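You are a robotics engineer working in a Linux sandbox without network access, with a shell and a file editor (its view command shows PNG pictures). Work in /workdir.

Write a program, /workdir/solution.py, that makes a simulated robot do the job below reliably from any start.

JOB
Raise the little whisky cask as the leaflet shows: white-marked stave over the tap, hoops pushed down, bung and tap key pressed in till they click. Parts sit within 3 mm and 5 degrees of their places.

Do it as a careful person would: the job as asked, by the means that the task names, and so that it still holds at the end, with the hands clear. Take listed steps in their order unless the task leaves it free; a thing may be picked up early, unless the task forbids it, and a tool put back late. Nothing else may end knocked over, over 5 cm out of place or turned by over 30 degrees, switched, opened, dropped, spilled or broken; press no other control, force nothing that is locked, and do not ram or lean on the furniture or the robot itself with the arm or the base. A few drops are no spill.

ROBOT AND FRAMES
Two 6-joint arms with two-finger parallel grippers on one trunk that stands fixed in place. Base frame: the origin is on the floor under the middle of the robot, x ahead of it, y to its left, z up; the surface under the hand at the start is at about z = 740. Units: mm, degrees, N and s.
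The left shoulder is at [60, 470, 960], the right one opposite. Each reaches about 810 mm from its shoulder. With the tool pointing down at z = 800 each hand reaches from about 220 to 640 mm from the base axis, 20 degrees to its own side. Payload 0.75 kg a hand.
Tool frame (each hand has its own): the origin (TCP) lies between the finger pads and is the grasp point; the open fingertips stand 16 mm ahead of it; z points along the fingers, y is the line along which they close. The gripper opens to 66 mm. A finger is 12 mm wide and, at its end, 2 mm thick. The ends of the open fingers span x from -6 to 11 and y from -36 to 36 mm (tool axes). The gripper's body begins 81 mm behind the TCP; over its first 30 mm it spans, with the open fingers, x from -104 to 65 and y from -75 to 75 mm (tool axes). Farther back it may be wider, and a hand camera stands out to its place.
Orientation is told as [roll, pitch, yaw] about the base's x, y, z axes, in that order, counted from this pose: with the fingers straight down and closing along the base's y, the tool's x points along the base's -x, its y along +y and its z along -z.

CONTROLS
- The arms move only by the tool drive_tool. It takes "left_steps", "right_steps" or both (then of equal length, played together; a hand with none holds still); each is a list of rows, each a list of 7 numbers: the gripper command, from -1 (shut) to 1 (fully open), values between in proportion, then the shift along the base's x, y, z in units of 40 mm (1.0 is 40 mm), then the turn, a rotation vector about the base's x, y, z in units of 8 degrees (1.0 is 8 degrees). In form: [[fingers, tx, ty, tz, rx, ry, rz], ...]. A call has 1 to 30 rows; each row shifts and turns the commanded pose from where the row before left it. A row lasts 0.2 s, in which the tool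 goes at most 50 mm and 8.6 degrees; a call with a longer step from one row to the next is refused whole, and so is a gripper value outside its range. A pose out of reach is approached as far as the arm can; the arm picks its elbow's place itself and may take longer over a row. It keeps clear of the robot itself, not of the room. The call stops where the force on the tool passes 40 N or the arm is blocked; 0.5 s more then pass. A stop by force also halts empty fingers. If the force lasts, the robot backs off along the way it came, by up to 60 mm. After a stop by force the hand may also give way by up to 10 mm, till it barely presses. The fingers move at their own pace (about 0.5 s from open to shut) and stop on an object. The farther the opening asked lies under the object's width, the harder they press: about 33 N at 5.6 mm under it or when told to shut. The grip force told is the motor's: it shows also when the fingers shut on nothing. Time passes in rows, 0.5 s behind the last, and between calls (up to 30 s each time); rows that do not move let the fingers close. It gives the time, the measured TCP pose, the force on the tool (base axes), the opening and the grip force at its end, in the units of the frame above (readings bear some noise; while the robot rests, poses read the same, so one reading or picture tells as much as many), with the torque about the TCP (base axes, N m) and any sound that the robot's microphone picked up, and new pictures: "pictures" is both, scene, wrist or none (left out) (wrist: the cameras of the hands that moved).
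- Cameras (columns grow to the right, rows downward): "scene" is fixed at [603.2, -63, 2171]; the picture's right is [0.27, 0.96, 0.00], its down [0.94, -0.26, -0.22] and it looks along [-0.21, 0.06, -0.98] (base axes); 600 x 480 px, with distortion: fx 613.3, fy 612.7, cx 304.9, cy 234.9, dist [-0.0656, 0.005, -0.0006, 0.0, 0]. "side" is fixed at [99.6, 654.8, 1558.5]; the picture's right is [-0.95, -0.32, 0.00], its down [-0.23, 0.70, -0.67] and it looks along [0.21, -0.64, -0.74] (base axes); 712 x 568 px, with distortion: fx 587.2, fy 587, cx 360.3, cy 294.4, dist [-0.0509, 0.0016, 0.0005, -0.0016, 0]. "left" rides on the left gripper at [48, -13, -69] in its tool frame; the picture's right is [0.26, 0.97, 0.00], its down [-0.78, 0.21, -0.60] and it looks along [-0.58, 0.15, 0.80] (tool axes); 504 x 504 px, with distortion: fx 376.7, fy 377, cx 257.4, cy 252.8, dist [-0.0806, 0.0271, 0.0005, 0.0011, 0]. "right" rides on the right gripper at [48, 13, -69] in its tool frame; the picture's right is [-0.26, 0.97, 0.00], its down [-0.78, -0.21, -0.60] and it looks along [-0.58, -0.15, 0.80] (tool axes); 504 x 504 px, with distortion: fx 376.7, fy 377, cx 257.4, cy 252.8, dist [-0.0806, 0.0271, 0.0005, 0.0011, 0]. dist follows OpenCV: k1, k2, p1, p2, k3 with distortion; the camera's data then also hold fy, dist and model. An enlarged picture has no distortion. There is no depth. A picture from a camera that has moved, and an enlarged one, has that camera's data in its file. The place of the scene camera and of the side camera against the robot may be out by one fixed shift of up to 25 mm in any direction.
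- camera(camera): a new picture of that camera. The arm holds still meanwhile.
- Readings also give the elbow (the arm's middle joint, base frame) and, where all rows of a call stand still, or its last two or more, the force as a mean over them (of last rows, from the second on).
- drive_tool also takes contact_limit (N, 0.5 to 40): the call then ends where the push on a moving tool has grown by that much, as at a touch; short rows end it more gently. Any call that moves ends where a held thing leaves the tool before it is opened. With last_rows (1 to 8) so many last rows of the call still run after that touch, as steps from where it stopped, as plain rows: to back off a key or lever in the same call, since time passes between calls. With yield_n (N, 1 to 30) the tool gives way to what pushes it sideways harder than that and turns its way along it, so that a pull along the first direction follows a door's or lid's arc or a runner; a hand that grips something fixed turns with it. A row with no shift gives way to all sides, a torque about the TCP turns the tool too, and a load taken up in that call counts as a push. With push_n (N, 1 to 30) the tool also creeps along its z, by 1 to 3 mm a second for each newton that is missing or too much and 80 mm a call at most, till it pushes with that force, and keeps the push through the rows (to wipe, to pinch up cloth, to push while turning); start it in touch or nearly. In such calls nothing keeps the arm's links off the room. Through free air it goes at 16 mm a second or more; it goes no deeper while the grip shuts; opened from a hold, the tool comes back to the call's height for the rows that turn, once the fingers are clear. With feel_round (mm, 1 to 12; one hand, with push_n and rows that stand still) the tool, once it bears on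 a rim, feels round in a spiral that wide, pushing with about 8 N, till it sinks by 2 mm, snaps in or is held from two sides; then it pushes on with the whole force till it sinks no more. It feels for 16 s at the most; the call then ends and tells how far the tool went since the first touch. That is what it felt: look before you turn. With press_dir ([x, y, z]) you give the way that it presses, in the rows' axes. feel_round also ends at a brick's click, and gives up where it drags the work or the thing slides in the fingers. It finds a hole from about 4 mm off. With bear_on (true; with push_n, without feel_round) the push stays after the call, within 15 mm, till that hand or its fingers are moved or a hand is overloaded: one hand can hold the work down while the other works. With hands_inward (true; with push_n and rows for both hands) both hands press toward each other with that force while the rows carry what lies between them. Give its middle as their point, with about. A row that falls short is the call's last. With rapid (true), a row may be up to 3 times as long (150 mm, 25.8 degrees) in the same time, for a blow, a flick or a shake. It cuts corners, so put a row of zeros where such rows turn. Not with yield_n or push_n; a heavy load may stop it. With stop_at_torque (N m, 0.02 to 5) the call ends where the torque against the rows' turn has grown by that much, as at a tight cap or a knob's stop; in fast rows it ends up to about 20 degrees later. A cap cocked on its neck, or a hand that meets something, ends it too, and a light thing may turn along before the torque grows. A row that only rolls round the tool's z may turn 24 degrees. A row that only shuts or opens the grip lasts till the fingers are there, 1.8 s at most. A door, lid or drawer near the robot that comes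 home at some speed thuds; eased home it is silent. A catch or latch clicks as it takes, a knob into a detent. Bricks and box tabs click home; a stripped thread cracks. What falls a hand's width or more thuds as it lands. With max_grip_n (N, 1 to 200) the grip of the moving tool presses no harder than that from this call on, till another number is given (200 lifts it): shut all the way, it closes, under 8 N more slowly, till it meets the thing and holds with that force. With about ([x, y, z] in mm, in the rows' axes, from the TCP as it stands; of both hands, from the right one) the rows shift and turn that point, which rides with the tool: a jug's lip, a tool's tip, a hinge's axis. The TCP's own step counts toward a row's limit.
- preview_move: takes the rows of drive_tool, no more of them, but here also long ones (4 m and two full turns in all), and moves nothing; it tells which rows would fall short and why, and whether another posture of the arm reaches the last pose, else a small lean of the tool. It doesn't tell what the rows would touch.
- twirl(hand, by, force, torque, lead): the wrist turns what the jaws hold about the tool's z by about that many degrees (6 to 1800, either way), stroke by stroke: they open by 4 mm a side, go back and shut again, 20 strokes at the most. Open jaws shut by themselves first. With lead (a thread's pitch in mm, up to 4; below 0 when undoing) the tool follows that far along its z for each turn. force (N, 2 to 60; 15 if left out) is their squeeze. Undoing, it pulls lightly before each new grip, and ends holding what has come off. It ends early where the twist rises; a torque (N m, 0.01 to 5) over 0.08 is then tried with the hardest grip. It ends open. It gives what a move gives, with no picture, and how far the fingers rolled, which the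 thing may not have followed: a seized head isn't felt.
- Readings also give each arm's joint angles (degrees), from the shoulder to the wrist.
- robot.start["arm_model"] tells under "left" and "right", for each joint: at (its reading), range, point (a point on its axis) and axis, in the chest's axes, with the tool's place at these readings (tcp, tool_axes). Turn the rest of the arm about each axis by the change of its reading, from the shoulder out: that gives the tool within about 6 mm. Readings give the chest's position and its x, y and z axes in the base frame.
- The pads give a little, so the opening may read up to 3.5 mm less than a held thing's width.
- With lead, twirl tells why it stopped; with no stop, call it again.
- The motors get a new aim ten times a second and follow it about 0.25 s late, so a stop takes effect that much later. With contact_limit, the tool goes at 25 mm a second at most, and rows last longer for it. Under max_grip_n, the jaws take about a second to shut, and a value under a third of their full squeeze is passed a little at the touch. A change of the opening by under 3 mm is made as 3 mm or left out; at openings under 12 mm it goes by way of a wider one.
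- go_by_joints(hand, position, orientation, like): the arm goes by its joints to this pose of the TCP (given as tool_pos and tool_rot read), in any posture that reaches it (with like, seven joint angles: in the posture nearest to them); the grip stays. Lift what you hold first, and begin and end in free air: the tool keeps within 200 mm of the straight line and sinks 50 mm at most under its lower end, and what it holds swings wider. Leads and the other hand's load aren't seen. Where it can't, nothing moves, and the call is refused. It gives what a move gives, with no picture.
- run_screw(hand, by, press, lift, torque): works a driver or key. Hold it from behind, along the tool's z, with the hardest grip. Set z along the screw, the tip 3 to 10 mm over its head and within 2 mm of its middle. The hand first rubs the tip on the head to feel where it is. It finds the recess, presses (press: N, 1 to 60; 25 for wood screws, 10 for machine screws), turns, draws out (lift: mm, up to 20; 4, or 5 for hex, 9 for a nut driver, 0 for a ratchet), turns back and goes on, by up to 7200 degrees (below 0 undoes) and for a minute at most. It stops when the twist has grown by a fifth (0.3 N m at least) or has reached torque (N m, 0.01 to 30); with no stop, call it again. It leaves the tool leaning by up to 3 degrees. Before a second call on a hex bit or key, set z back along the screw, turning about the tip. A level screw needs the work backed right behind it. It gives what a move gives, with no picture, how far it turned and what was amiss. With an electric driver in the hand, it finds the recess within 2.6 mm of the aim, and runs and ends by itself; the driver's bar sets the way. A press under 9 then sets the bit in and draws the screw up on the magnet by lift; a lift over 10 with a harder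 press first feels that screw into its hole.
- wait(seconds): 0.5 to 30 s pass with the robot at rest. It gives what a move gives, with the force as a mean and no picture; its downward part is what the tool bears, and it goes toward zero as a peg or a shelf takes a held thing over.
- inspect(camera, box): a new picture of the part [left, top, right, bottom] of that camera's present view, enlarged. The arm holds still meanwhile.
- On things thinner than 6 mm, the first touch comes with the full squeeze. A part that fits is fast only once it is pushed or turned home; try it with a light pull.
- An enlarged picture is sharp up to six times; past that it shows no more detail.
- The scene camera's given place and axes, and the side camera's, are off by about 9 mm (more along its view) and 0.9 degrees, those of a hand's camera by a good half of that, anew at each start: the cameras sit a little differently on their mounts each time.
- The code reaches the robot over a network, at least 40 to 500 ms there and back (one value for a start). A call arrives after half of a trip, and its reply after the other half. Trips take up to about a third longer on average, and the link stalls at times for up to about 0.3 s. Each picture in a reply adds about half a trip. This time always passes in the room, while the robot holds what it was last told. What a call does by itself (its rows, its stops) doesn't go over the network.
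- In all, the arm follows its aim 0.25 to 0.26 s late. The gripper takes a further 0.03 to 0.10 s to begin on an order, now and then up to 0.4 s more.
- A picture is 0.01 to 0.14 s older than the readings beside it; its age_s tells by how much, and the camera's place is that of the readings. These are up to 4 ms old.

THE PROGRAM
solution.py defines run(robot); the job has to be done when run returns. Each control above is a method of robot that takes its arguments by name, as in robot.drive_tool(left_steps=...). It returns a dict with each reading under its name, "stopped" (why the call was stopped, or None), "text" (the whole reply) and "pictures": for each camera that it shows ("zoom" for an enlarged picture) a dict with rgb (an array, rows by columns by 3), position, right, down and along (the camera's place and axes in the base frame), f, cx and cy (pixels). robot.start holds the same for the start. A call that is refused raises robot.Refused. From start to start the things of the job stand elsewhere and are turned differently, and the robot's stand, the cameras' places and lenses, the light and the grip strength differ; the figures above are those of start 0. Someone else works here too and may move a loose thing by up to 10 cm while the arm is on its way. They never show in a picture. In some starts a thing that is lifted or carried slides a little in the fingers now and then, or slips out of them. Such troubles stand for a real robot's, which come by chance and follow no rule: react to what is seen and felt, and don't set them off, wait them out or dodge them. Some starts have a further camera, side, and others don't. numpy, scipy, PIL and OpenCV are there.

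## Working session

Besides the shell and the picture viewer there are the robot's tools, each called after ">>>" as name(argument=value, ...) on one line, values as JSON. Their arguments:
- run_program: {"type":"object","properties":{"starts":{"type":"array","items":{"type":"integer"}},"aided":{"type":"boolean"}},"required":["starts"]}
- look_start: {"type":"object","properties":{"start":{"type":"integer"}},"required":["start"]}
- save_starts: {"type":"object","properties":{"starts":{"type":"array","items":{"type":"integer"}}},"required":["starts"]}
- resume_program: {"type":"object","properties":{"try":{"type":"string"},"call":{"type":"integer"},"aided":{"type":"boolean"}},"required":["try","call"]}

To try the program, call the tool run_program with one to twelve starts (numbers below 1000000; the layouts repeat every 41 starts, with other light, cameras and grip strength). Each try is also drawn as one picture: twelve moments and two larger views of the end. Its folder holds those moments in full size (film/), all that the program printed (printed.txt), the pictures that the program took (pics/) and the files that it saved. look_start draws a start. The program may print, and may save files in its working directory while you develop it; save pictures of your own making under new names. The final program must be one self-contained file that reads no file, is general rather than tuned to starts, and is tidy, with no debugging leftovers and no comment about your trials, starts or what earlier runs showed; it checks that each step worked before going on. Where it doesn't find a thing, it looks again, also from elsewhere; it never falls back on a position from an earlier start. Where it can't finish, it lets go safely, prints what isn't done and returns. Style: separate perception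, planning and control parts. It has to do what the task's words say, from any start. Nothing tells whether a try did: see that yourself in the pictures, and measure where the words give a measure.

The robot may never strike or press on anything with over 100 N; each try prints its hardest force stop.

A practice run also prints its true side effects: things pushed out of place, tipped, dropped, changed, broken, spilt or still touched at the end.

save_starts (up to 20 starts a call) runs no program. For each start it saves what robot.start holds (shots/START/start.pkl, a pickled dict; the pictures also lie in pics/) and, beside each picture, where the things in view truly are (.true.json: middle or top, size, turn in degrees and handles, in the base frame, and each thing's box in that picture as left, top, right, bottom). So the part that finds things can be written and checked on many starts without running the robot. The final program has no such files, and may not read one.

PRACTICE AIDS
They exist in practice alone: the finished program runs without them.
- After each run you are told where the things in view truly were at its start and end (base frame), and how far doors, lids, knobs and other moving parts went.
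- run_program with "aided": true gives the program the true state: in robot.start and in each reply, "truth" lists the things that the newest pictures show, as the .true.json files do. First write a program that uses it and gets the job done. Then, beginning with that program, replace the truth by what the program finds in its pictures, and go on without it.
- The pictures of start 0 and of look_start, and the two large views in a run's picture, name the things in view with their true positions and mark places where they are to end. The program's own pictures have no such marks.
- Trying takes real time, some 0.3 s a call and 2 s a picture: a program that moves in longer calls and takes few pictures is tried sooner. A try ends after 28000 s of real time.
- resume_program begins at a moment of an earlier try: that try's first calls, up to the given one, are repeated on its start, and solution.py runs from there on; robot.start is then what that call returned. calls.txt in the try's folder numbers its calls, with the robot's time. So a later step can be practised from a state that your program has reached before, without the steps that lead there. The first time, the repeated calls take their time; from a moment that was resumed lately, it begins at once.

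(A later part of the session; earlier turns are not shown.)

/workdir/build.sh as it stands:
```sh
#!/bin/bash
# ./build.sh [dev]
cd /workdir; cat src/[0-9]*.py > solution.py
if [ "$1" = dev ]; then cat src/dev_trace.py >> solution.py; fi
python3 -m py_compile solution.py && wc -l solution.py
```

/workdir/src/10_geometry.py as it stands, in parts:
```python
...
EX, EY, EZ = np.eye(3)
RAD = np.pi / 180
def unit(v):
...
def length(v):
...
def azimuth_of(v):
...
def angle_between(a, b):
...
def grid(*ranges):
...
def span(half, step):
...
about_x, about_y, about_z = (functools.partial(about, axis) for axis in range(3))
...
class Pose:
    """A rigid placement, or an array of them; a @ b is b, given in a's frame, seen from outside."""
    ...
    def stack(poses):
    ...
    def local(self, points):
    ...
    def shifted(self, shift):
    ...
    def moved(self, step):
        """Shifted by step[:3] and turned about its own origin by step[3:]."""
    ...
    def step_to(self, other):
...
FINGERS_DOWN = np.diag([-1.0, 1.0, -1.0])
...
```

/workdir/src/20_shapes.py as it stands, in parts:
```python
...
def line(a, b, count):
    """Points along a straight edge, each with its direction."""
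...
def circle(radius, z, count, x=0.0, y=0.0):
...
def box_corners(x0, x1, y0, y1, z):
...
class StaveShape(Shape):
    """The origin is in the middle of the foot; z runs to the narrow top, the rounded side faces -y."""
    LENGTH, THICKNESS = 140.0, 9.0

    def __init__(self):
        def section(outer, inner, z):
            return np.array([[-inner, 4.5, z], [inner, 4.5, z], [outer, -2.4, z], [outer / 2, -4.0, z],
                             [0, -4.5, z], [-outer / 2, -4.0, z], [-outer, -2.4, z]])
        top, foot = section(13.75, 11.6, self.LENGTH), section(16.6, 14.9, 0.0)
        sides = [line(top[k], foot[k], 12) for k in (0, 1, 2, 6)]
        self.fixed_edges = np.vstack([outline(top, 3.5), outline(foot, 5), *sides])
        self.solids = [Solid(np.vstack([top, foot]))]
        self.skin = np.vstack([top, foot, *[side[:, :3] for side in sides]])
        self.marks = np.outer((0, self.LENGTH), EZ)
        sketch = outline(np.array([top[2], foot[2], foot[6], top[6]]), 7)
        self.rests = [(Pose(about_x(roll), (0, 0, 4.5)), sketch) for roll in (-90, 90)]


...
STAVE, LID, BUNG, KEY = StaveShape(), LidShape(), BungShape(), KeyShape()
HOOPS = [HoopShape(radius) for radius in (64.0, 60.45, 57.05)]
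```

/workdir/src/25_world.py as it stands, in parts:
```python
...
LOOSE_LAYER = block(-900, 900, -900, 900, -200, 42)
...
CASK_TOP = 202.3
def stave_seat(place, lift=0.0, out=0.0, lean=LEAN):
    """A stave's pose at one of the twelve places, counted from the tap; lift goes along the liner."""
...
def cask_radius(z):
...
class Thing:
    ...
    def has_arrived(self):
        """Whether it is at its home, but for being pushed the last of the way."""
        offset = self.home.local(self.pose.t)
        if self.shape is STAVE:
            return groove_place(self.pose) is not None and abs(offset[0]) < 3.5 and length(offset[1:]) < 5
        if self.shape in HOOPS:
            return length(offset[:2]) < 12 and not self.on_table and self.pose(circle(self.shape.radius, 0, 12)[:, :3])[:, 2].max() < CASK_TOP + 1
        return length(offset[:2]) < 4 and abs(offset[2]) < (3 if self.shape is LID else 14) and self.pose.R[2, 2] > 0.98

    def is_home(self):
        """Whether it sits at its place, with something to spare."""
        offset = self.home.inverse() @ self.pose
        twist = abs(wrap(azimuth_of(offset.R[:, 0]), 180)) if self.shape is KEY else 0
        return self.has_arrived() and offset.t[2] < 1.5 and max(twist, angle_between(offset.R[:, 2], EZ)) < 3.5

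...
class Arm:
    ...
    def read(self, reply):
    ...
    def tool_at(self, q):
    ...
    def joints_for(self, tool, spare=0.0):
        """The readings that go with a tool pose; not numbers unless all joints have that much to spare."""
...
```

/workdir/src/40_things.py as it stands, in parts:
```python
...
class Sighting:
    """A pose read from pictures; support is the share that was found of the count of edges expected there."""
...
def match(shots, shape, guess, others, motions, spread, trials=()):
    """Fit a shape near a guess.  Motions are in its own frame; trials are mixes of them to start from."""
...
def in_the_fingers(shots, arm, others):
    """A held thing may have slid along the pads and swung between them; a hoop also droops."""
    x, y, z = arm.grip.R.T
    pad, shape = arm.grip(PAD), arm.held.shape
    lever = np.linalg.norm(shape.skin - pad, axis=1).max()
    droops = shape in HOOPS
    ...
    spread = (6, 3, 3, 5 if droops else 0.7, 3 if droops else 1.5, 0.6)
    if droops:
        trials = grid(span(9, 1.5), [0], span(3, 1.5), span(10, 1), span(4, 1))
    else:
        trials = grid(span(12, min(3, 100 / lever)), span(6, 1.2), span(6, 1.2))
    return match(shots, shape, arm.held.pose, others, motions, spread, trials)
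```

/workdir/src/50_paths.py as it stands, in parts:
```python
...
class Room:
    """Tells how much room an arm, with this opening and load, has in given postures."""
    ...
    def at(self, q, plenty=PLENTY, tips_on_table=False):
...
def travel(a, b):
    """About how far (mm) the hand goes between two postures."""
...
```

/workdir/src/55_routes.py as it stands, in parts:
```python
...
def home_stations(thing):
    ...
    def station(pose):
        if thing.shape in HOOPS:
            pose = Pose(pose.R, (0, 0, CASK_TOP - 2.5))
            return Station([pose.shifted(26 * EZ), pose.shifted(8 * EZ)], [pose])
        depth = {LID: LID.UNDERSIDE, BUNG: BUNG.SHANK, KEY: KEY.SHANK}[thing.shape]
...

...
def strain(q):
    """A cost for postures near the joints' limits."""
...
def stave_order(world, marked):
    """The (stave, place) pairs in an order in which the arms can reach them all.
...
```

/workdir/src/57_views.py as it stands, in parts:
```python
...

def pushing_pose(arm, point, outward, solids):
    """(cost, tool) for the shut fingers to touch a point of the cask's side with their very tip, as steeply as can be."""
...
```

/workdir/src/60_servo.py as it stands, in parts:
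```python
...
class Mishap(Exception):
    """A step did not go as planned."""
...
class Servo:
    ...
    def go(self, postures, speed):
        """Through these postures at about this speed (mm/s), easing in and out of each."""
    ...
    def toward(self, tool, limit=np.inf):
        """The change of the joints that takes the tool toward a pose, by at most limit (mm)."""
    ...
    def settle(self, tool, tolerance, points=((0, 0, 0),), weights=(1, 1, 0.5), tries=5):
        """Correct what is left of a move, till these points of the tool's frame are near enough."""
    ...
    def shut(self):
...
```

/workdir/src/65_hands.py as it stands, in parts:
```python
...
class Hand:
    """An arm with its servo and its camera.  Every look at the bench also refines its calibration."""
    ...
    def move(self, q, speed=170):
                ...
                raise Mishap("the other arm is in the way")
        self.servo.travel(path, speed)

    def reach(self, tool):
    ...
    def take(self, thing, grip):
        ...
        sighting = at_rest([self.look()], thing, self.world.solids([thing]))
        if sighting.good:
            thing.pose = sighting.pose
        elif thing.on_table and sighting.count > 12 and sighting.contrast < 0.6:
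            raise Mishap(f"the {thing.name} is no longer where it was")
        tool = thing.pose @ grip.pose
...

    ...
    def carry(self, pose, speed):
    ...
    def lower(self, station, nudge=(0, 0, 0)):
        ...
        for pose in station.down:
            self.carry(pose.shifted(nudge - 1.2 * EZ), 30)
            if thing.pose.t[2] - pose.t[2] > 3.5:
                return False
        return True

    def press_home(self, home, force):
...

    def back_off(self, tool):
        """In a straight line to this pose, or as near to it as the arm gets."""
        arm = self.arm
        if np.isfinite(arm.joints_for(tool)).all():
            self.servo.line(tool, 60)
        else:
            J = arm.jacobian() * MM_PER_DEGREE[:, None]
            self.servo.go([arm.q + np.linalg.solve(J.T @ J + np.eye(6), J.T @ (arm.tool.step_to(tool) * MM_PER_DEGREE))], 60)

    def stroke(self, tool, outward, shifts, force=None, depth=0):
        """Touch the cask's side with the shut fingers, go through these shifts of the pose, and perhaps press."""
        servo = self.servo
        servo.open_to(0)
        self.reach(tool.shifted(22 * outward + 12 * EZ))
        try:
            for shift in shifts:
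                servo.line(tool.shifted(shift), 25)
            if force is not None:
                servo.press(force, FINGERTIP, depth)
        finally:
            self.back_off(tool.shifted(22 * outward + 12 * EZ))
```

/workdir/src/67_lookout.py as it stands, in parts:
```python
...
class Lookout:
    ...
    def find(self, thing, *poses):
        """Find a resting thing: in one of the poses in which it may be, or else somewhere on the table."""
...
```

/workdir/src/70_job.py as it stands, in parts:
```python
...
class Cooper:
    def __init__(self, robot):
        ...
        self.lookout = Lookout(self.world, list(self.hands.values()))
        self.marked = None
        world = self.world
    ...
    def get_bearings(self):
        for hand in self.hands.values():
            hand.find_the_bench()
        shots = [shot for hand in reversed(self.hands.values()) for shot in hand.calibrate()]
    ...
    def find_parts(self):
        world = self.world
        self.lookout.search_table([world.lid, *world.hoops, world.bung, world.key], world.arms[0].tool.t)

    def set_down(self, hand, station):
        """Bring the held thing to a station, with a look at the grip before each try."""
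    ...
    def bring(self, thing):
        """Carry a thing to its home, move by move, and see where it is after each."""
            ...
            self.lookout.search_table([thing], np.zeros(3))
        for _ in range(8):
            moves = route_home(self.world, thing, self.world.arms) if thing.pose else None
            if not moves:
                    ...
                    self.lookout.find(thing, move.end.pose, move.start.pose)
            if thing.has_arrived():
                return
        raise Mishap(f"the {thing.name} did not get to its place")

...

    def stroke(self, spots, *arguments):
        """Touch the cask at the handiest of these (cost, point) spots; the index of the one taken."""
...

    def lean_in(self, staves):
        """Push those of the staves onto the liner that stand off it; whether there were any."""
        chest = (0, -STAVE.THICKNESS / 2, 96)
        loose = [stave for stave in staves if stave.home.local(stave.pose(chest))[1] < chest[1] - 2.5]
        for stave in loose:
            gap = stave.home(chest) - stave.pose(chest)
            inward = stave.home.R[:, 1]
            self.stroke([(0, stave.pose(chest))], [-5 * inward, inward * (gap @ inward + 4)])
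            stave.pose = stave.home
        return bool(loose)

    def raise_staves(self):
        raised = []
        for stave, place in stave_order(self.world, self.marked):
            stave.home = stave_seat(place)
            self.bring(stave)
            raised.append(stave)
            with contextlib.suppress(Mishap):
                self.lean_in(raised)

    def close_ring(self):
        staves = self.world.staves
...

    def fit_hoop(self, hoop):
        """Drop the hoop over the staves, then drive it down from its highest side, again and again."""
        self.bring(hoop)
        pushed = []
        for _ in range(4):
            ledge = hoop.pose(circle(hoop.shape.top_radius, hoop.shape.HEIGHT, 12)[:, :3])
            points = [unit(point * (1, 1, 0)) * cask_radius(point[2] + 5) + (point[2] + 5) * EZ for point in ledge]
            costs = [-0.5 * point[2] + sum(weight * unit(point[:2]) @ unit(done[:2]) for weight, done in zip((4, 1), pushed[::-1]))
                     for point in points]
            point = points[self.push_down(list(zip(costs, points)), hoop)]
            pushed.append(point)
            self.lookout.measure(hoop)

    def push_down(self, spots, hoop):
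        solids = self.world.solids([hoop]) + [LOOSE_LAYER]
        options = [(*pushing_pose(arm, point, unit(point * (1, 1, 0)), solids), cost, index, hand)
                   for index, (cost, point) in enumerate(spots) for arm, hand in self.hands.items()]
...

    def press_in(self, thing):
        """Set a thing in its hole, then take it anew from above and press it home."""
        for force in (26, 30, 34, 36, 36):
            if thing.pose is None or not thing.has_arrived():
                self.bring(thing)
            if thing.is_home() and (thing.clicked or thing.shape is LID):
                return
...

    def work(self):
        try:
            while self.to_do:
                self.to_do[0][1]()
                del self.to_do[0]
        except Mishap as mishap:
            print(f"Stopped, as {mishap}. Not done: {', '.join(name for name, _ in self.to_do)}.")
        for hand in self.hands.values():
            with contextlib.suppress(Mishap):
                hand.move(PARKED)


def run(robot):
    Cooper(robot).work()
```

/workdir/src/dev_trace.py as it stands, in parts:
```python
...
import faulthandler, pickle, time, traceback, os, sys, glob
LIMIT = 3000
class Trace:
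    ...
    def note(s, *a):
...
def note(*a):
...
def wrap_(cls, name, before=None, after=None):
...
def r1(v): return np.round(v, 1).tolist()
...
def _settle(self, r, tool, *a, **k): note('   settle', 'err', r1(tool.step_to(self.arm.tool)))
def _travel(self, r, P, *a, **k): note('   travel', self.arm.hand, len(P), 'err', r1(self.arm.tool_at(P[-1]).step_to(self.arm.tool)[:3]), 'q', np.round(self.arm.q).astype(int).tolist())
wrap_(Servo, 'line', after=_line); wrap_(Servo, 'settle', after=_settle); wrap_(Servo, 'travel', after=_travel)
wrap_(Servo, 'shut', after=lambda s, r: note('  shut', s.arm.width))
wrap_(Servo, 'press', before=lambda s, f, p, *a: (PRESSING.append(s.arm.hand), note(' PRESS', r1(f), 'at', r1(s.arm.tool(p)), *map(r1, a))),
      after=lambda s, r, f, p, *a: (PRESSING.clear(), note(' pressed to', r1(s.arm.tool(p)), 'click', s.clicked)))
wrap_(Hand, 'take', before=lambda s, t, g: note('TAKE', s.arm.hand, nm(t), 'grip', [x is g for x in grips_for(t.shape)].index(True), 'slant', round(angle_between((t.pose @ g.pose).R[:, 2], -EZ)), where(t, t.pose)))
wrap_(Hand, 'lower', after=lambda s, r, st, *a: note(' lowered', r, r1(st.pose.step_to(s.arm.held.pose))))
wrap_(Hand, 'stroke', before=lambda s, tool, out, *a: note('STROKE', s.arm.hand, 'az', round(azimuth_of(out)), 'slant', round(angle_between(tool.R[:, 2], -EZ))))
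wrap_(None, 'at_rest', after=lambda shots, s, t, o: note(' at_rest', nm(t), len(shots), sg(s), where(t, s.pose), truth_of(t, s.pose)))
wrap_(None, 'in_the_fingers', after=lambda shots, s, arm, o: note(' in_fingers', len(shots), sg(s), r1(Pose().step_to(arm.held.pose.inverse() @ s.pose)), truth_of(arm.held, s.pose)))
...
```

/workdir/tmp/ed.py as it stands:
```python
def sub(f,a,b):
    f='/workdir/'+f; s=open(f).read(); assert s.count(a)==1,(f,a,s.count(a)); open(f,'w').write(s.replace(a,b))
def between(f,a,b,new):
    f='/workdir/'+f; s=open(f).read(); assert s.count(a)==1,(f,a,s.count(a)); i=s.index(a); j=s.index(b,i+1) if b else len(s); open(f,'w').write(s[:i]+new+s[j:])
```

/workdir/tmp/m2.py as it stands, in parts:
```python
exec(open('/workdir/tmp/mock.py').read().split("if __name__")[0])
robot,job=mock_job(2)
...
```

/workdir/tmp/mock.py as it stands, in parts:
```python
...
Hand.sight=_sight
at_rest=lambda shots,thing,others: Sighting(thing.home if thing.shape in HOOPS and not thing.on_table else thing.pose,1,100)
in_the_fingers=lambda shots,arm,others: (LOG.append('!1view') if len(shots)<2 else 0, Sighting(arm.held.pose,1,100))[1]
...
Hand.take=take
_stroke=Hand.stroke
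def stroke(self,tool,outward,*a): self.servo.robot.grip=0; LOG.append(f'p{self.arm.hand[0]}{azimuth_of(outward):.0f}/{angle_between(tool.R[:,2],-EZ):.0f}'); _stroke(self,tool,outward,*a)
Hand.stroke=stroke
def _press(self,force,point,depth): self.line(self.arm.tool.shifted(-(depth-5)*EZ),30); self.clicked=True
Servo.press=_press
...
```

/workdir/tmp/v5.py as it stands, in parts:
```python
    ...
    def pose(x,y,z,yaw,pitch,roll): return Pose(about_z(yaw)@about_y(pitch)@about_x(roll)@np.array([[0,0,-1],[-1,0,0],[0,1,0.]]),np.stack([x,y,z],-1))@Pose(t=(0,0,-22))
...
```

```bash
cd /workdir; python3 - <<'EOF'
exec(open('/workdir/tmp/ed.py').read())
sub('src/55_routes.py','CASK_TOP - 2.5))','CASK_TOP - 3.3))')
between('src/25_world.py','        if self.shape in HOOPS:\n            return length','        return length(offset[:2]) < 4','''        if self.shape in HOOPS:
            rim = self.pose(circle(self.shape.radius, 0, 12)[:, :3])[:, 2] - CASK_TOP
            return length(offset[:2]) < 12 and not self.on_table and rim.mean() < -0.8 and rim.max() < 1.5
''')
sub('src/40_things.py','''    if droops:
        trials = grid(span(9, 1.5), [0], span(3, 1.5), span(10, 1), span(4, 1))
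    else:
        trials = grid(span(12, min(3, 100 / lever)), span(6, 1.2), span(6, 1.2))
    return match(shots, shape, arm.held.pose, others, motions, spread, trials)
''','''    swings = span(15, min(3, 100 / lever))
    if droops:
        trials = grid(span(3, 1.5), [0], [0], span(10, 1)), grid(swings, [0], span(3, 1.5), span(10, 1), span(4, 1))
    else:
        trials = grid(swings), grid(swings, span(6, 1.2), span(6, 1.2))
    swung, slid = (match(shots, shape, arm.held.pose, others, motions, spread, some) for some in trials)
    return slid if slid.support > swung.support + 0.04 else swung
''')
sub('src/65_hands.py','self.servo.travel(path, speed)','self.servo.go(path, speed)')
sub('src/65_hands.py','''        if sighting.good:
            thing.pose = sighting.pose
        elif thing.on_table and sighting.count > 12 and sighting.contrast < 0.6:
''','''        if Sighting(sighting.pose, sighting.support, sighting.count).good:
            thing.pose = sighting.pose
        elif thing.on_table and sighting.count > 12 and sighting.support < 0.5:
''')
sub('src/65_hands.py','''            self.carry(pose.shifted(nudge - 1.2 * EZ), 30)
            if thing.pose.t[2] - pose.t[2] > 3.5:
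''','''            self.carry(pose.shifted(nudge - 1.2 * EZ), 30)
            if thing.pose.t[2] - pose.t[2] > 1.5:
                self.carry(pose.shifted(nudge - 2 * EZ), 30)
            if thing.pose.t[2] - pose.t[2] > 3.5:
''')
between('src/65_hands.py','    def back_off(self, tool):',None,'''    def back_off(self, tool):
        """In a straight line to this pose, or as near to it as the arm gets."""
        arm, servo = self.arm, self.servo
        if np.isfinite(arm.joints_for(tool)).all():
            servo.line(tool, 60)
        else:
            servo.go([arm.q + servo.toward(tool)], 60)

    @contextlib.contextmanager
    def beside_the_cask(self, push):
        """Bring the shut fingers near the pose of a push, and away again afterwards."""
        waiting = push.tool.shifted(22 * push.outward + 12 * EZ)
        self.servo.shut()
        self.reach(waiting)
        try:
            yield
        finally:
            self.back_off(waiting)

    def push_in(self, push):
        with self.beside_the_cask(push):
            for way in (5, -push.depth):
                self.servo.line(push.tool.shifted(way * push.outward), 25)

    def push_down(self, push):
        """Press on a hoop's edge.  Staves that stand over it guide the fingertip; else it has to miss their tops."""
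        servo, tip = self.servo, push.tool.local(push.point)

        def press(inward):
            servo.press(-26 * EZ - inward * push.outward, tip, self.arm.tool(tip)[2] - push.point[2] + push.depth)

        with self.beside_the_cask(push):
            if push.point[2] < GUIDED_BELOW:
                servo.line(push.tool.shifted(4 * EZ + 3 * push.outward), 30)
                servo.settle(push.tool.shifted(4 * EZ + 3 * push.outward), 1.0, [tip], (0.3, 0.3, 1))
                servo.line(push.tool.shifted(3.5 * EZ - 2.5 * push.outward), 25)
                return press(7)
            above = push.tool.shifted(2 * EZ)
            for _ in range(4):
                servo.line(above, 30)
                servo.settle(above, 0.6, [tip], (1, 1, 0.4), tries=7)
                landing = (self.arm.tool(tip) - push.point) @ push.outward
                press(0)
                stop = self.arm.tool(tip)
                if abs(stop[2] - CASK_TOP) > 1.8:
                    break
                out = max(landing, (stop - push.point) @ push.outward) + 1.0
                above = push.tool.shifted(out * push.outward + (stop[2] - push.point[2] + 3) * EZ)

''')
between('src/57_views.py','def pushing_pose(',None,'''Push = collections.namedtuple("Push", "cost point outward depth arm tool", defaults=(None, None))
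GUIDED_BELOW = CASK_TOP - 6


def pushing_pose(arm, point, outward, solids):
    """(cost, tool) for the shut fingers to touch a point of the cask's side with their very tip, as steeply as can be."""
    swivel, tilt, roll = grid(span(75, 15), np.arange(15, 71, 5), np.arange(0, 360, 15)).T
    R = about_z(azimuth_of(outward) + swivel) @ about_y(tilt) @ about_z(roll) @ FINGERS_DOWN
    corners = box_corners(-1.7, 8, -2, 2, 16.4) @ R.swapaxes(-1, -2)
    proud = corners @ outward - (corners @ outward).min(1, keepdims=True)
    weights = np.exp(-proud)[..., None]
    tools = Pose(R, point - (corners * weights).sum(1) / weights.sum(1))
    postures = arm.joints_for(Pose.stack([tools.shifted(out * outward + up * EZ) for out, up in ((4, 4), (22, 12), (-3, -12))]), 5)
    costs = np.nan_to_num((tilt / 30) ** 2 + 0.3 * np.sort(proud)[:, 1] + strain(postures).max(0), nan=np.inf)
    order = np.argsort(costs)[:np.isfinite(costs).sum()]
    room = Room(arm, solids, 0)
    for some in np.array_split(order, len(order) // 100 + 1) if len(order) else ():
        free = some[(room.at(postures[0, some], 8) > 3) & (room.at(postures[1, some], 20) > 12)]
        if len(free):
            return costs[free[0]], tools[free[0]]
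    return np.inf, None


def handiest_push(world, pushes, without):
    """One of the pushes, with the arm and the tool's pose for it; None if none is within reach."""
    solids, options = world.solids(without) + [LOOSE_LAYER], []
    for push, arm in itertools.product(pushes, world.arms):
        cost, tool = pushing_pose(arm, push.point, push.outward, solids)
        if tool is not None:
            options.append(push._replace(cost=push.cost + cost, arm=arm, tool=tool))
    return min(options, key=lambda push: push.cost, default=None)


def leaning_push(world, stave):
    """The push that lays a stave onto the liner."""
    point, outward = stave.pose(STAVE.CHEST), -stave.home.R[:, 1]
    return handiest_push(world, [Push(0, point, outward, stave.stands_off() + 4)], [])


def driving_push(world, hoop, futile):
    """The next push on a hoop's edge.  The hoop rocks: its middle sinks by a good third of the push's depth."""
    above, pushes = hoop.pose.t[2] - hoop.home.t[2], []
    for outward in map(heading, range(0, 360, 30)):
        across = unit(outward @ hoop.pose.R * (1, 1, 0)) * (hoop.shape.top_radius - 0.8)
        point, rise = hoop.pose(across + hoop.shape.HEIGHT * EZ), hoop.pose.R[2] @ across
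        if point[2] < GUIDED_BELOW:
            point = cask_radius(point[2]) * outward + point[2] * EZ
        cost = -0.8 * rise + sum(3 * max(outward @ push.outward, 0) ** 4 for push in futile)
        pushes.append(Push(cost, point, outward, min(1.3 * above + 0.75 * rise, 1.6 * (rise + 9))))
    return handiest_push(world, [push for push in pushes if push.depth > 1.5], [hoop])

''')
sub('src/20_shapes.py','LENGTH, THICKNESS = 140.0, 9.0','LENGTH, THICKNESS, CHEST = 140.0, 9.0, (0, -4.5, 96)')
sub('src/25_world.py','''    def is_home(self):''','''    def stands_off(self):
        """How far a stave's upper part is from the liner."""
        return STAVE.CHEST[1] - self.home.local(self.pose(STAVE.CHEST))[1]

    def is_home(self, height=1.5, angle=3.3):''')
sub('src/25_world.py','offset.t[2] < 1.5 and max(twist, angle_between(offset.R[:, 2], EZ)) < 3.5','offset.t[2] < height and max(twist, angle_between(offset.R[:, 2], EZ)) < angle')
between('src/70_job.py','    def stroke(self, spots','    def close_ring','''    def lean_in(self, staves):
        """Push those of the staves onto the liner that stand off it; whether there were any."""
        loose = [stave for stave in staves if stave.stands_off() > 2.5]
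        for stave in loose:
            push = leaning_push(self.world, stave)
            if push is None:
                raise Mishap("no hand gets to a stave that stands off")
            self.hands[push.arm].push_in(push)
            stave.pose = stave.home
        return bool(loose)

    def raise_staves(self):
        raised = []
        for stave, place in self.order:
            stave.home = stave_seat(place)
            self.bring(stave)
            raised.append(stave)
            with contextlib.suppress(Mishap):
                self.lean_in(raised)

''')
between('src/70_job.py','    def fit_hoop(self','    def press_in','''    def fit_hoop(self, hoop):
        """Drop the hoop over the staves, then drive it down from its highest side, again and again."""
        futile = []
        for _ in range(14):
            self.bring(hoop)
            push = None if hoop.is_home() else driving_push(self.world, hoop, futile)
            if push is None:
                break
            before = hoop.pose
            self.hands[push.arm].push_down(push)
            self.lookout.find(hoop, before)
            futile = futile + [push] if length(before.step_to(hoop.pose)[2:5]) < 1 else []
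        if not hoop.is_home(2.6, 4.6):
            raise Mishap(f"the {hoop.name} does not go down to its place")

''')
sub('src/70_job.py','''        for force in (26, 30, 34, 36, 36):
            if thing.pose is None or not thing.has_arrived():
                self.bring(thing)
''','''        for force in (30, 34, 36, 36, 36):
            self.bring(thing)
''')
sub('src/70_job.py','''        for _ in range(8):
            moves = route_home''','''        for _ in range(9):
            if thing.pose and thing.has_arrived():
                return
            moves = route_home''')
sub('src/70_job.py','''            if thing.has_arrived():
                return
        raise Mishap(f"the {thing.name} did not get''','''        raise Mishap(f"the {thing.name} did not get''')
sub('src/70_job.py','self.marked = None','self.marked, self.order = None, []')
sub('src/70_job.py','''world.arms[0].tool.t)
''','''world.arms[0].tool.t)
        self.order = stave_order(world, self.marked)
''')
between('src/70_job.py','    def work(self):','        for hand in self.hands.values():\n            with contextlib','''    def work(self):
        setbacks = 0
        while self.to_do:
            try:
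                self.to_do[0][1]()
                del self.to_do[0]
                setbacks = 0
            except Mishap as mishap:
                setbacks += 1
                if setbacks == 3:
                    print(f"Stopped, as {mishap}. Not done: {', '.join(name for name, _ in self.to_do)}.")
                    break
''')
sub('src/dev_trace.py',"wrap_(Servo, 'travel', after=_travel)","wrap_(Hand, 'move', after=_travel)")
sub('src/dev_trace.py',"len(P), 'err', r1(self.arm.tool_at(P[-1])","'err', r1(self.arm.tool_at(P)")
between('src/dev_trace.py',"wrap_(Hand, 'stroke'","wrap_(None, 'at_rest'","""for _n in ('push_in', 'push_down'):
    wrap_(Hand, _n, before=lambda s, p, n=_n: note(n.upper(), s.arm.hand, 'az', round(azimuth_of(p.outward)), 'slant', round(angle_between(p.tool.R[:, 2], -EZ)), 'r', r1(length(p.point[:2])), 'z', r1(p.point[2]), 'depth', r1(p.depth)))
""")
sub('src/dev_trace.py',"note(' pressed to', r1(s.arm.tool(p)),","note(' pressed to', r1(s.arm.tool(p)), 'r', r1(length(s.arm.tool(p)[:2])),")
sub('src/dev_trace.py',"'at', r1(s.arm.tool(p)), *map","'at', r1(s.arm.tool(p)), 'r', r1(length(s.arm.tool(p)[:2])), *map")
between('tmp/mock.py','_stroke=Hand.stroke','def _press','''_push=Hand.push_down
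def push_down(self,p):
    self.servo.robot.grip=0; LOG.append(f'p{self.arm.hand[0]}{azimuth_of(p.outward):.0f}/{angle_between(p.tool.R[:,2],-EZ):.0f}'); _push(self,p)
    h=[h for h in self.world.hoops if h.has_arrived()][-1]; d=min(p.depth,18)*np.random.uniform(.8,1.2)
    h.pose=h.pose.moved(np.r_[0,0,-.37*d,np.cross(EZ,p.outward)*.63*d/60/RAD])
Hand.push_down=push_down
_let=Hand.let_go
def let_go(self,o):
    h=self.arm.held; _let(self,o)
    if h and h.shape in HOOPS and not h.on_table: h.pose=Pose(t=(0,0,min(h.home.t[2]+24,199)))
Hand.let_go=let_go
''')
sub('tmp/mock.py',"Sighting(thing.home if thing.shape in HOOPS and not thing.on_table else thing.pose,1,100)","Sighting(thing.pose,1,100)")
sub('tmp/mock.py',"-(depth-5)*EZ","-min(depth-5,12)*EZ")
EOF
./build.sh dev; (timeout 280 python3 tmp/mock.py 0 14 > tmp/m1.txt 2>&1 &  timeout 280 python3 tmp/mock.py -s 5 10 21 32 3 7; wait; cat tmp/m1.txt)
```

```text
2465 solution.py
MISHAP the large hoop does not go down to its place ['fit_hoop']
5 sim 688 cpu 24 [53/1] [131/6] [131/6] [138/6] lar:l5 pl30/15 pl120/15 pl-150/15 pl-60/15 pl180/15 pl90/15 pl-90/15 pl0/15 pl60/15 pl150/15 pl-120/15 pl-30/15 pl120/15 pl30/15
MISHAP the large hoop does not go down to its place ['fit_hoop']
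10 sim 607 cpu 21 [41/1] [89/4] [89/4] [96/5] lar:l30 pl90/15 pl180/15 pl-120/20 pl30/25 pr-60/35 pl120/15 pl180/15 pl60/15 pl-120/20 pr-60/35 pl120/15 pl30/25 pl180/15 pl-120/20
MISHAP the large hoop does not go down to its place ['fit_hoop']
21 sim 575 cpu 22 [42/1] [102/5] [102/5] [109/6] lar:r5 pl120/15 pr-150/15 pr-60/15 pl60/20 pr180/15 pr-90/15 pr-30/20 pl30/35 pl120/15 pr-120/15 pr180/15 pr-30/20 pl90/15 pl30/35
MISHAP the large hoop does not go down to its place ['fit_hoop']
32 sim 640 cpu 23 [36/1] [83/5] [83/5] [99/6] lar:r11 pr120/15 pr-150/15 pr-60/15 pr30/15 pr180/15 pr-90/15 pr90/15 pr0/15 pr150/15 pr-30/15 pr-120/15 pr60/15 pr120/15 pr-90/15
MISHAP the large hoop does not go down to its place ['fit_hoop']
3 sim 680 cpu 24 [52/1] [147/7] [147/7] [158/8] lar:l5 pl60/15 pl180/15 pl-90/15 pl0/15 pl120/15 pl-150/15 pl-60/15 pl120/15 pl0/15 pl60/15 pl-120/15 pl150/15 pl-60/15 pl60/15
MISHAP the large hoop does not go down to its place ['fit_hoop']
7 sim 548 cpu 21 [46/1] [84/4] [84/4] [92/5] lar:r21 pl90/15 pr180/15 pr-90/15 pr-30/25 pl30/30 pr-150/15 pl120/15 pr-90/15 pl60/15 pl150/15 pr-30/25 pr-150/15 pl30/30 pl120/15
MISHAP the large hoop does not go down to its place ['fit_hoop']
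0 sim 1150 cpu 38 [41/1] [97/7] [650/21] [659/21] lar:r11 pl60/15 pl150/15 pr-90/15 pr-30/15 pr-150/15 pl90/15 pl30/15 pl150/15 pr-90/15 pr-30/15 pr-150/15 pl120/15 pl30/15 pr-150/15
MISHAP the large hoop does not go down to its place ['fit_hoop']
14 sim 1185 cpu 35 [41/1] [120/5] [656/17] [671/18] lar:l21 pl60/15 pl180/15 pl-120/15 pl120/15 pr-60/30 pl30/15 pl120/15 pl-150/15 pl0/35 pr-90/20 pl150/15 pl60/15 pr-60/30 pl-150/15
```

```bash
cd /workdir; python3 - <<'EOF'
exec(open('/workdir/tmp/ed.py').read())
sub('tmp/mock.py',"Sighting(thing.pose,1,100)","Sighting(getattr(thing,'true',thing.pose),1,100)")
sub('tmp/mock.py',"    h.pose=h.pose.moved(","    h.true=h.pose.moved(")
EOF
(timeout 280 python3 tmp/mock.py 0 14 > tmp/m1.txt 2>&1 &  timeout 280 python3 tmp/mock.py -s 5 10 21 32 3 7; wait; cat tmp/m1.txt)
```

```text
MISHAP the large hoop does not go down to its place ['fit_hoop']
5 sim 585 cpu 24 [53/1] [131/6] [131/6] [138/6] lar:l5 pl30/15 pl-150/15 pl30/15 pl-150/15 pl30/15 pl-150/15 pl30/15 pl-150/15 pl30/15 pl-150/15 pl30/15 pl-150/15 pl30/15 pl-150/15
MISHAP the large hoop does not go down to its place ['fit_hoop']
10 sim 527 cpu 22 [41/1] [89/4] [89/4] [96/5] lar:l30 pl90/15 pr-90/30 pl180/15 pl30/20 pr-90/30 pl90/15 pr-90/30 pl90/15 pr-60/35 pl120/15 pl60/15 pl-120/25 pl60/15 pl-120/20
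MISHAP the large hoop does not go down to its place ['fit_hoop']
21 sim 450 cpu 22 [42/1] [102/5] [102/5] [109/5] lar:r5 pl120/15 pr-60/15 pl120/15 pr-60/15 pl120/15 pr-60/15 pl120/15 pr-60/15 pl120/15 pr-60/15 pl120/15 pr-60/15 pl120/15 pr-60/15
MISHAP the large hoop does not go down to its place ['fit_hoop']
32 sim 567 cpu 24 [36/1] [83/5] [83/5] [99/6] lar:r11 pr120/15 pr-60/15 pr120/15 pr-60/15 pr120/15 pr-60/15 pr-60/15 pr120/15 pr-60/15 pr120/15 pr-60/15 pr120/15 pr-60/15 pr120/15
MISHAP the large hoop does not go down to its place ['fit_hoop']
3 sim 596 cpu 25 [52/1] [147/7] [147/7] [158/7] lar:l5 pl60/15 pl-120/15 pl60/15 pl-120/15 pl60/15 pl-120/15 pl60/15 pl-120/15 pl60/15 pl-120/15 pl-120/15 pl60/15 pl-120/15 pl60/15
MISHAP the large hoop does not go down to its place ['fit_hoop']
7 sim 455 cpu 21 [46/1] [84/4] [84/4] [92/5] lar:r21 pl90/15 pr-90/15 pl90/15 pr-90/15 pl90/15 pr-90/15 pl90/15 pr-90/15 pl90/15 pr-90/15 pl90/15 pr-90/15 pl90/15 pr-90/15
Trying again: a pose is out of reach
Trying again: a pose is out of reach
Trying again: a pose is out of reach
Trying again: a pose is out of reach
Trying again: a pose is out of reach
Trying again: a pose is out of reach
Trying again: a pose is out of reach
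Trying again: a pose is out of reach
Trying again: a pose is out of reach
MISHAP the large hoop did not get to its place ['fit_hoop', 'bring']
0 sim 907 cpu 33 [41/1] [97/6] [650/20] [659/21] lar:r11 pl60/15 lar:l20 lar:l20 lar:l20 lar:l20 lar:l20 lar:l20 lar:l20 lar:l20 lar:l20
MISHAP the large hoop does not go down to its place ['fit_hoop']
14 sim 1103 cpu 37 [41/1] [120/5] [656/17] [671/18] lar:l21 pl60/15 pl-120/15 pl60/15 pl-120/15 pl60/15 pl-120/15 pl60/15 pl-120/15 pl-120/15 pl60/15 pl-120/15 pl60/15 pl-120/15 pl60/15
```

```bash
cd /workdir; python3 - <<'EOF'
exec(open('/workdir/tmp/ed.py').read())
sub('tmp/mock.py',"not h.on_table: h.pose=","not h.on_table: h.true=")
EOF
(timeout 280 python3 tmp/mock.py 0 14 > tmp/m1.txt 2>&1 &  timeout 280 python3 tmp/mock.py -s 5 10 21 32 3 7; wait; cat tmp/m1.txt)
```

```text
5 sim 888 cpu 39 [53/1] [131/5] [131/5] [138/6] lar:l5 pl30/15 pl-150/15 pl30/15 pl-150/15 [318/13] med:l21 pl30/15 pl-150/15 pl30/15 pl-150/15 [475/20] sma:l11 pl30/15 pl-150/15 pl30/15 pl-150/15 [636/26] lid:l0 [689/28] bun:l10 bun:l0 [759/31] tap:r0 tap:l35 tap:l25 [888/39]
10 sim 984 cpu 39 [41/1] [89/4] [89/4] [96/5] lar:l30 pl90/15 pr-90/25 pl90/15 pr-90/25 pl90/15 [283/12] med:r30 med:l11 pl90/15 pr-90/30 pl90/15 pl-120/15 pl30/20 [528/21] sma:l11 pl90/15 pr-90/30 pl90/15 pl-120/15 pl30/20 [706/28] lid:l20 [755/30] bun:r50 bun:l10 [834/33] tap:r20 tap:l20 tap:l25 [984/39]
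21 sim 816 cpu 34 [42/1] [102/5] [102/5] [109/5] lar:r5 pr180/15 pr-30/20 pl90/15 pr-90/15 [267/12] med:r11 pl120/15 pr-60/15 pl120/15 pr-60/15 pl120/15 [423/19] sma:l30 pr180/15 pr-30/15 pl90/15 pr-90/15 [583/25] lid:r30 [635/27] bun:r20 bun:r10 [731/31] tap:r20 tap:r25 [816/34]
MISHAP the tap key is out of sight or out of reach ['press_in', 'bring']
32 sim 785 cpu 36 [36/1] [83/5] [83/5] [99/6] lar:r11 pr0/15 pr180/15 pr0/15 pr180/15 [285/13] med:r11 pr0/15 pr180/15 pr0/15 pr180/15 [454/20] sma:r30 pr120/15 pr-60/15 pr120/15 pr-60/15 pr-60/15 [649/28] lid:r0 [705/30] bun:r0 bun:r0 [785/34]
3 sim 919 cpu 40 [52/1] [147/7] [147/7] [158/7] lar:l5 pl30/15 pl-150/15 pl30/15 pl-150/15 [331/15] med:r40 pl30/15 pl-150/15 pl30/15 pl-150/15 [480/21] sma:l11 pl60/15 pl-120/15 pl60/15 pl-120/15 [652/28] lid:l0 [693/29] bun:l20 bun:l0 [773/33] tap:r0 tap:l30 tap:l25 [919/40]
7 sim 745 cpu 32 [46/1] [84/4] [84/4] [92/5] lar:r21 pl90/15 pr-90/15 pl90/15 pr-90/15 [234/11] med:r21 pl90/15 pr-90/15 pl90/15 pr-90/15 [374/17] sma:l21 pl90/15 pr-90/15 pl90/15 pr-90/15 [520/23] lid:l30 [573/25] bun:r30 bun:r20 [654/29] tap:r20 tap:l25 [745/32]
MISHAP the bung is out of sight or out of reach ['press_in', 'bring']
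0 sim 1155 cpu 44 [41/1] [97/6] [650/20] [659/21] lar:r11 pl60/15 pr-120/15 pl60/15 pr-120/15 [782/27] med:r11 pl60/15 pr-120/15 pl60/15 pr-120/15 pr-120/15 [933/34] sma:l11 pl60/15 pr-120/15 pl60/15 pr-120/15 [1086/40] lid:l10 [1155/42]
14 sim 1394 cpu 49 [41/1] [120/5] [656/17] [671/18] lar:l21 pl60/15 pl-120/15 pl60/15 pr-120/15 [810/24] med:r40 pl60/15 pl-120/15 pl60/15 pl-120/15 [947/31] sma:l11 pl60/15 pl-120/15 pl60/15 pl-120/15 [1114/37] lid:l10 [1170/39] bun:r50 bun:l10 [1254/42] tap:r0 tap:l20 tap:l25 [1394/49]
```

```bash
cd /workdir; sed -i 's/^LIMIT = 3000/LIMIT = 5400/' src/dev_trace.py; ./build.sh dev; df -h /workdir | tail -1; du -sh runs
```

```text
2465 solution.py
/dev/vda        252G  2.4G   79G   3% /
697M	runs
```

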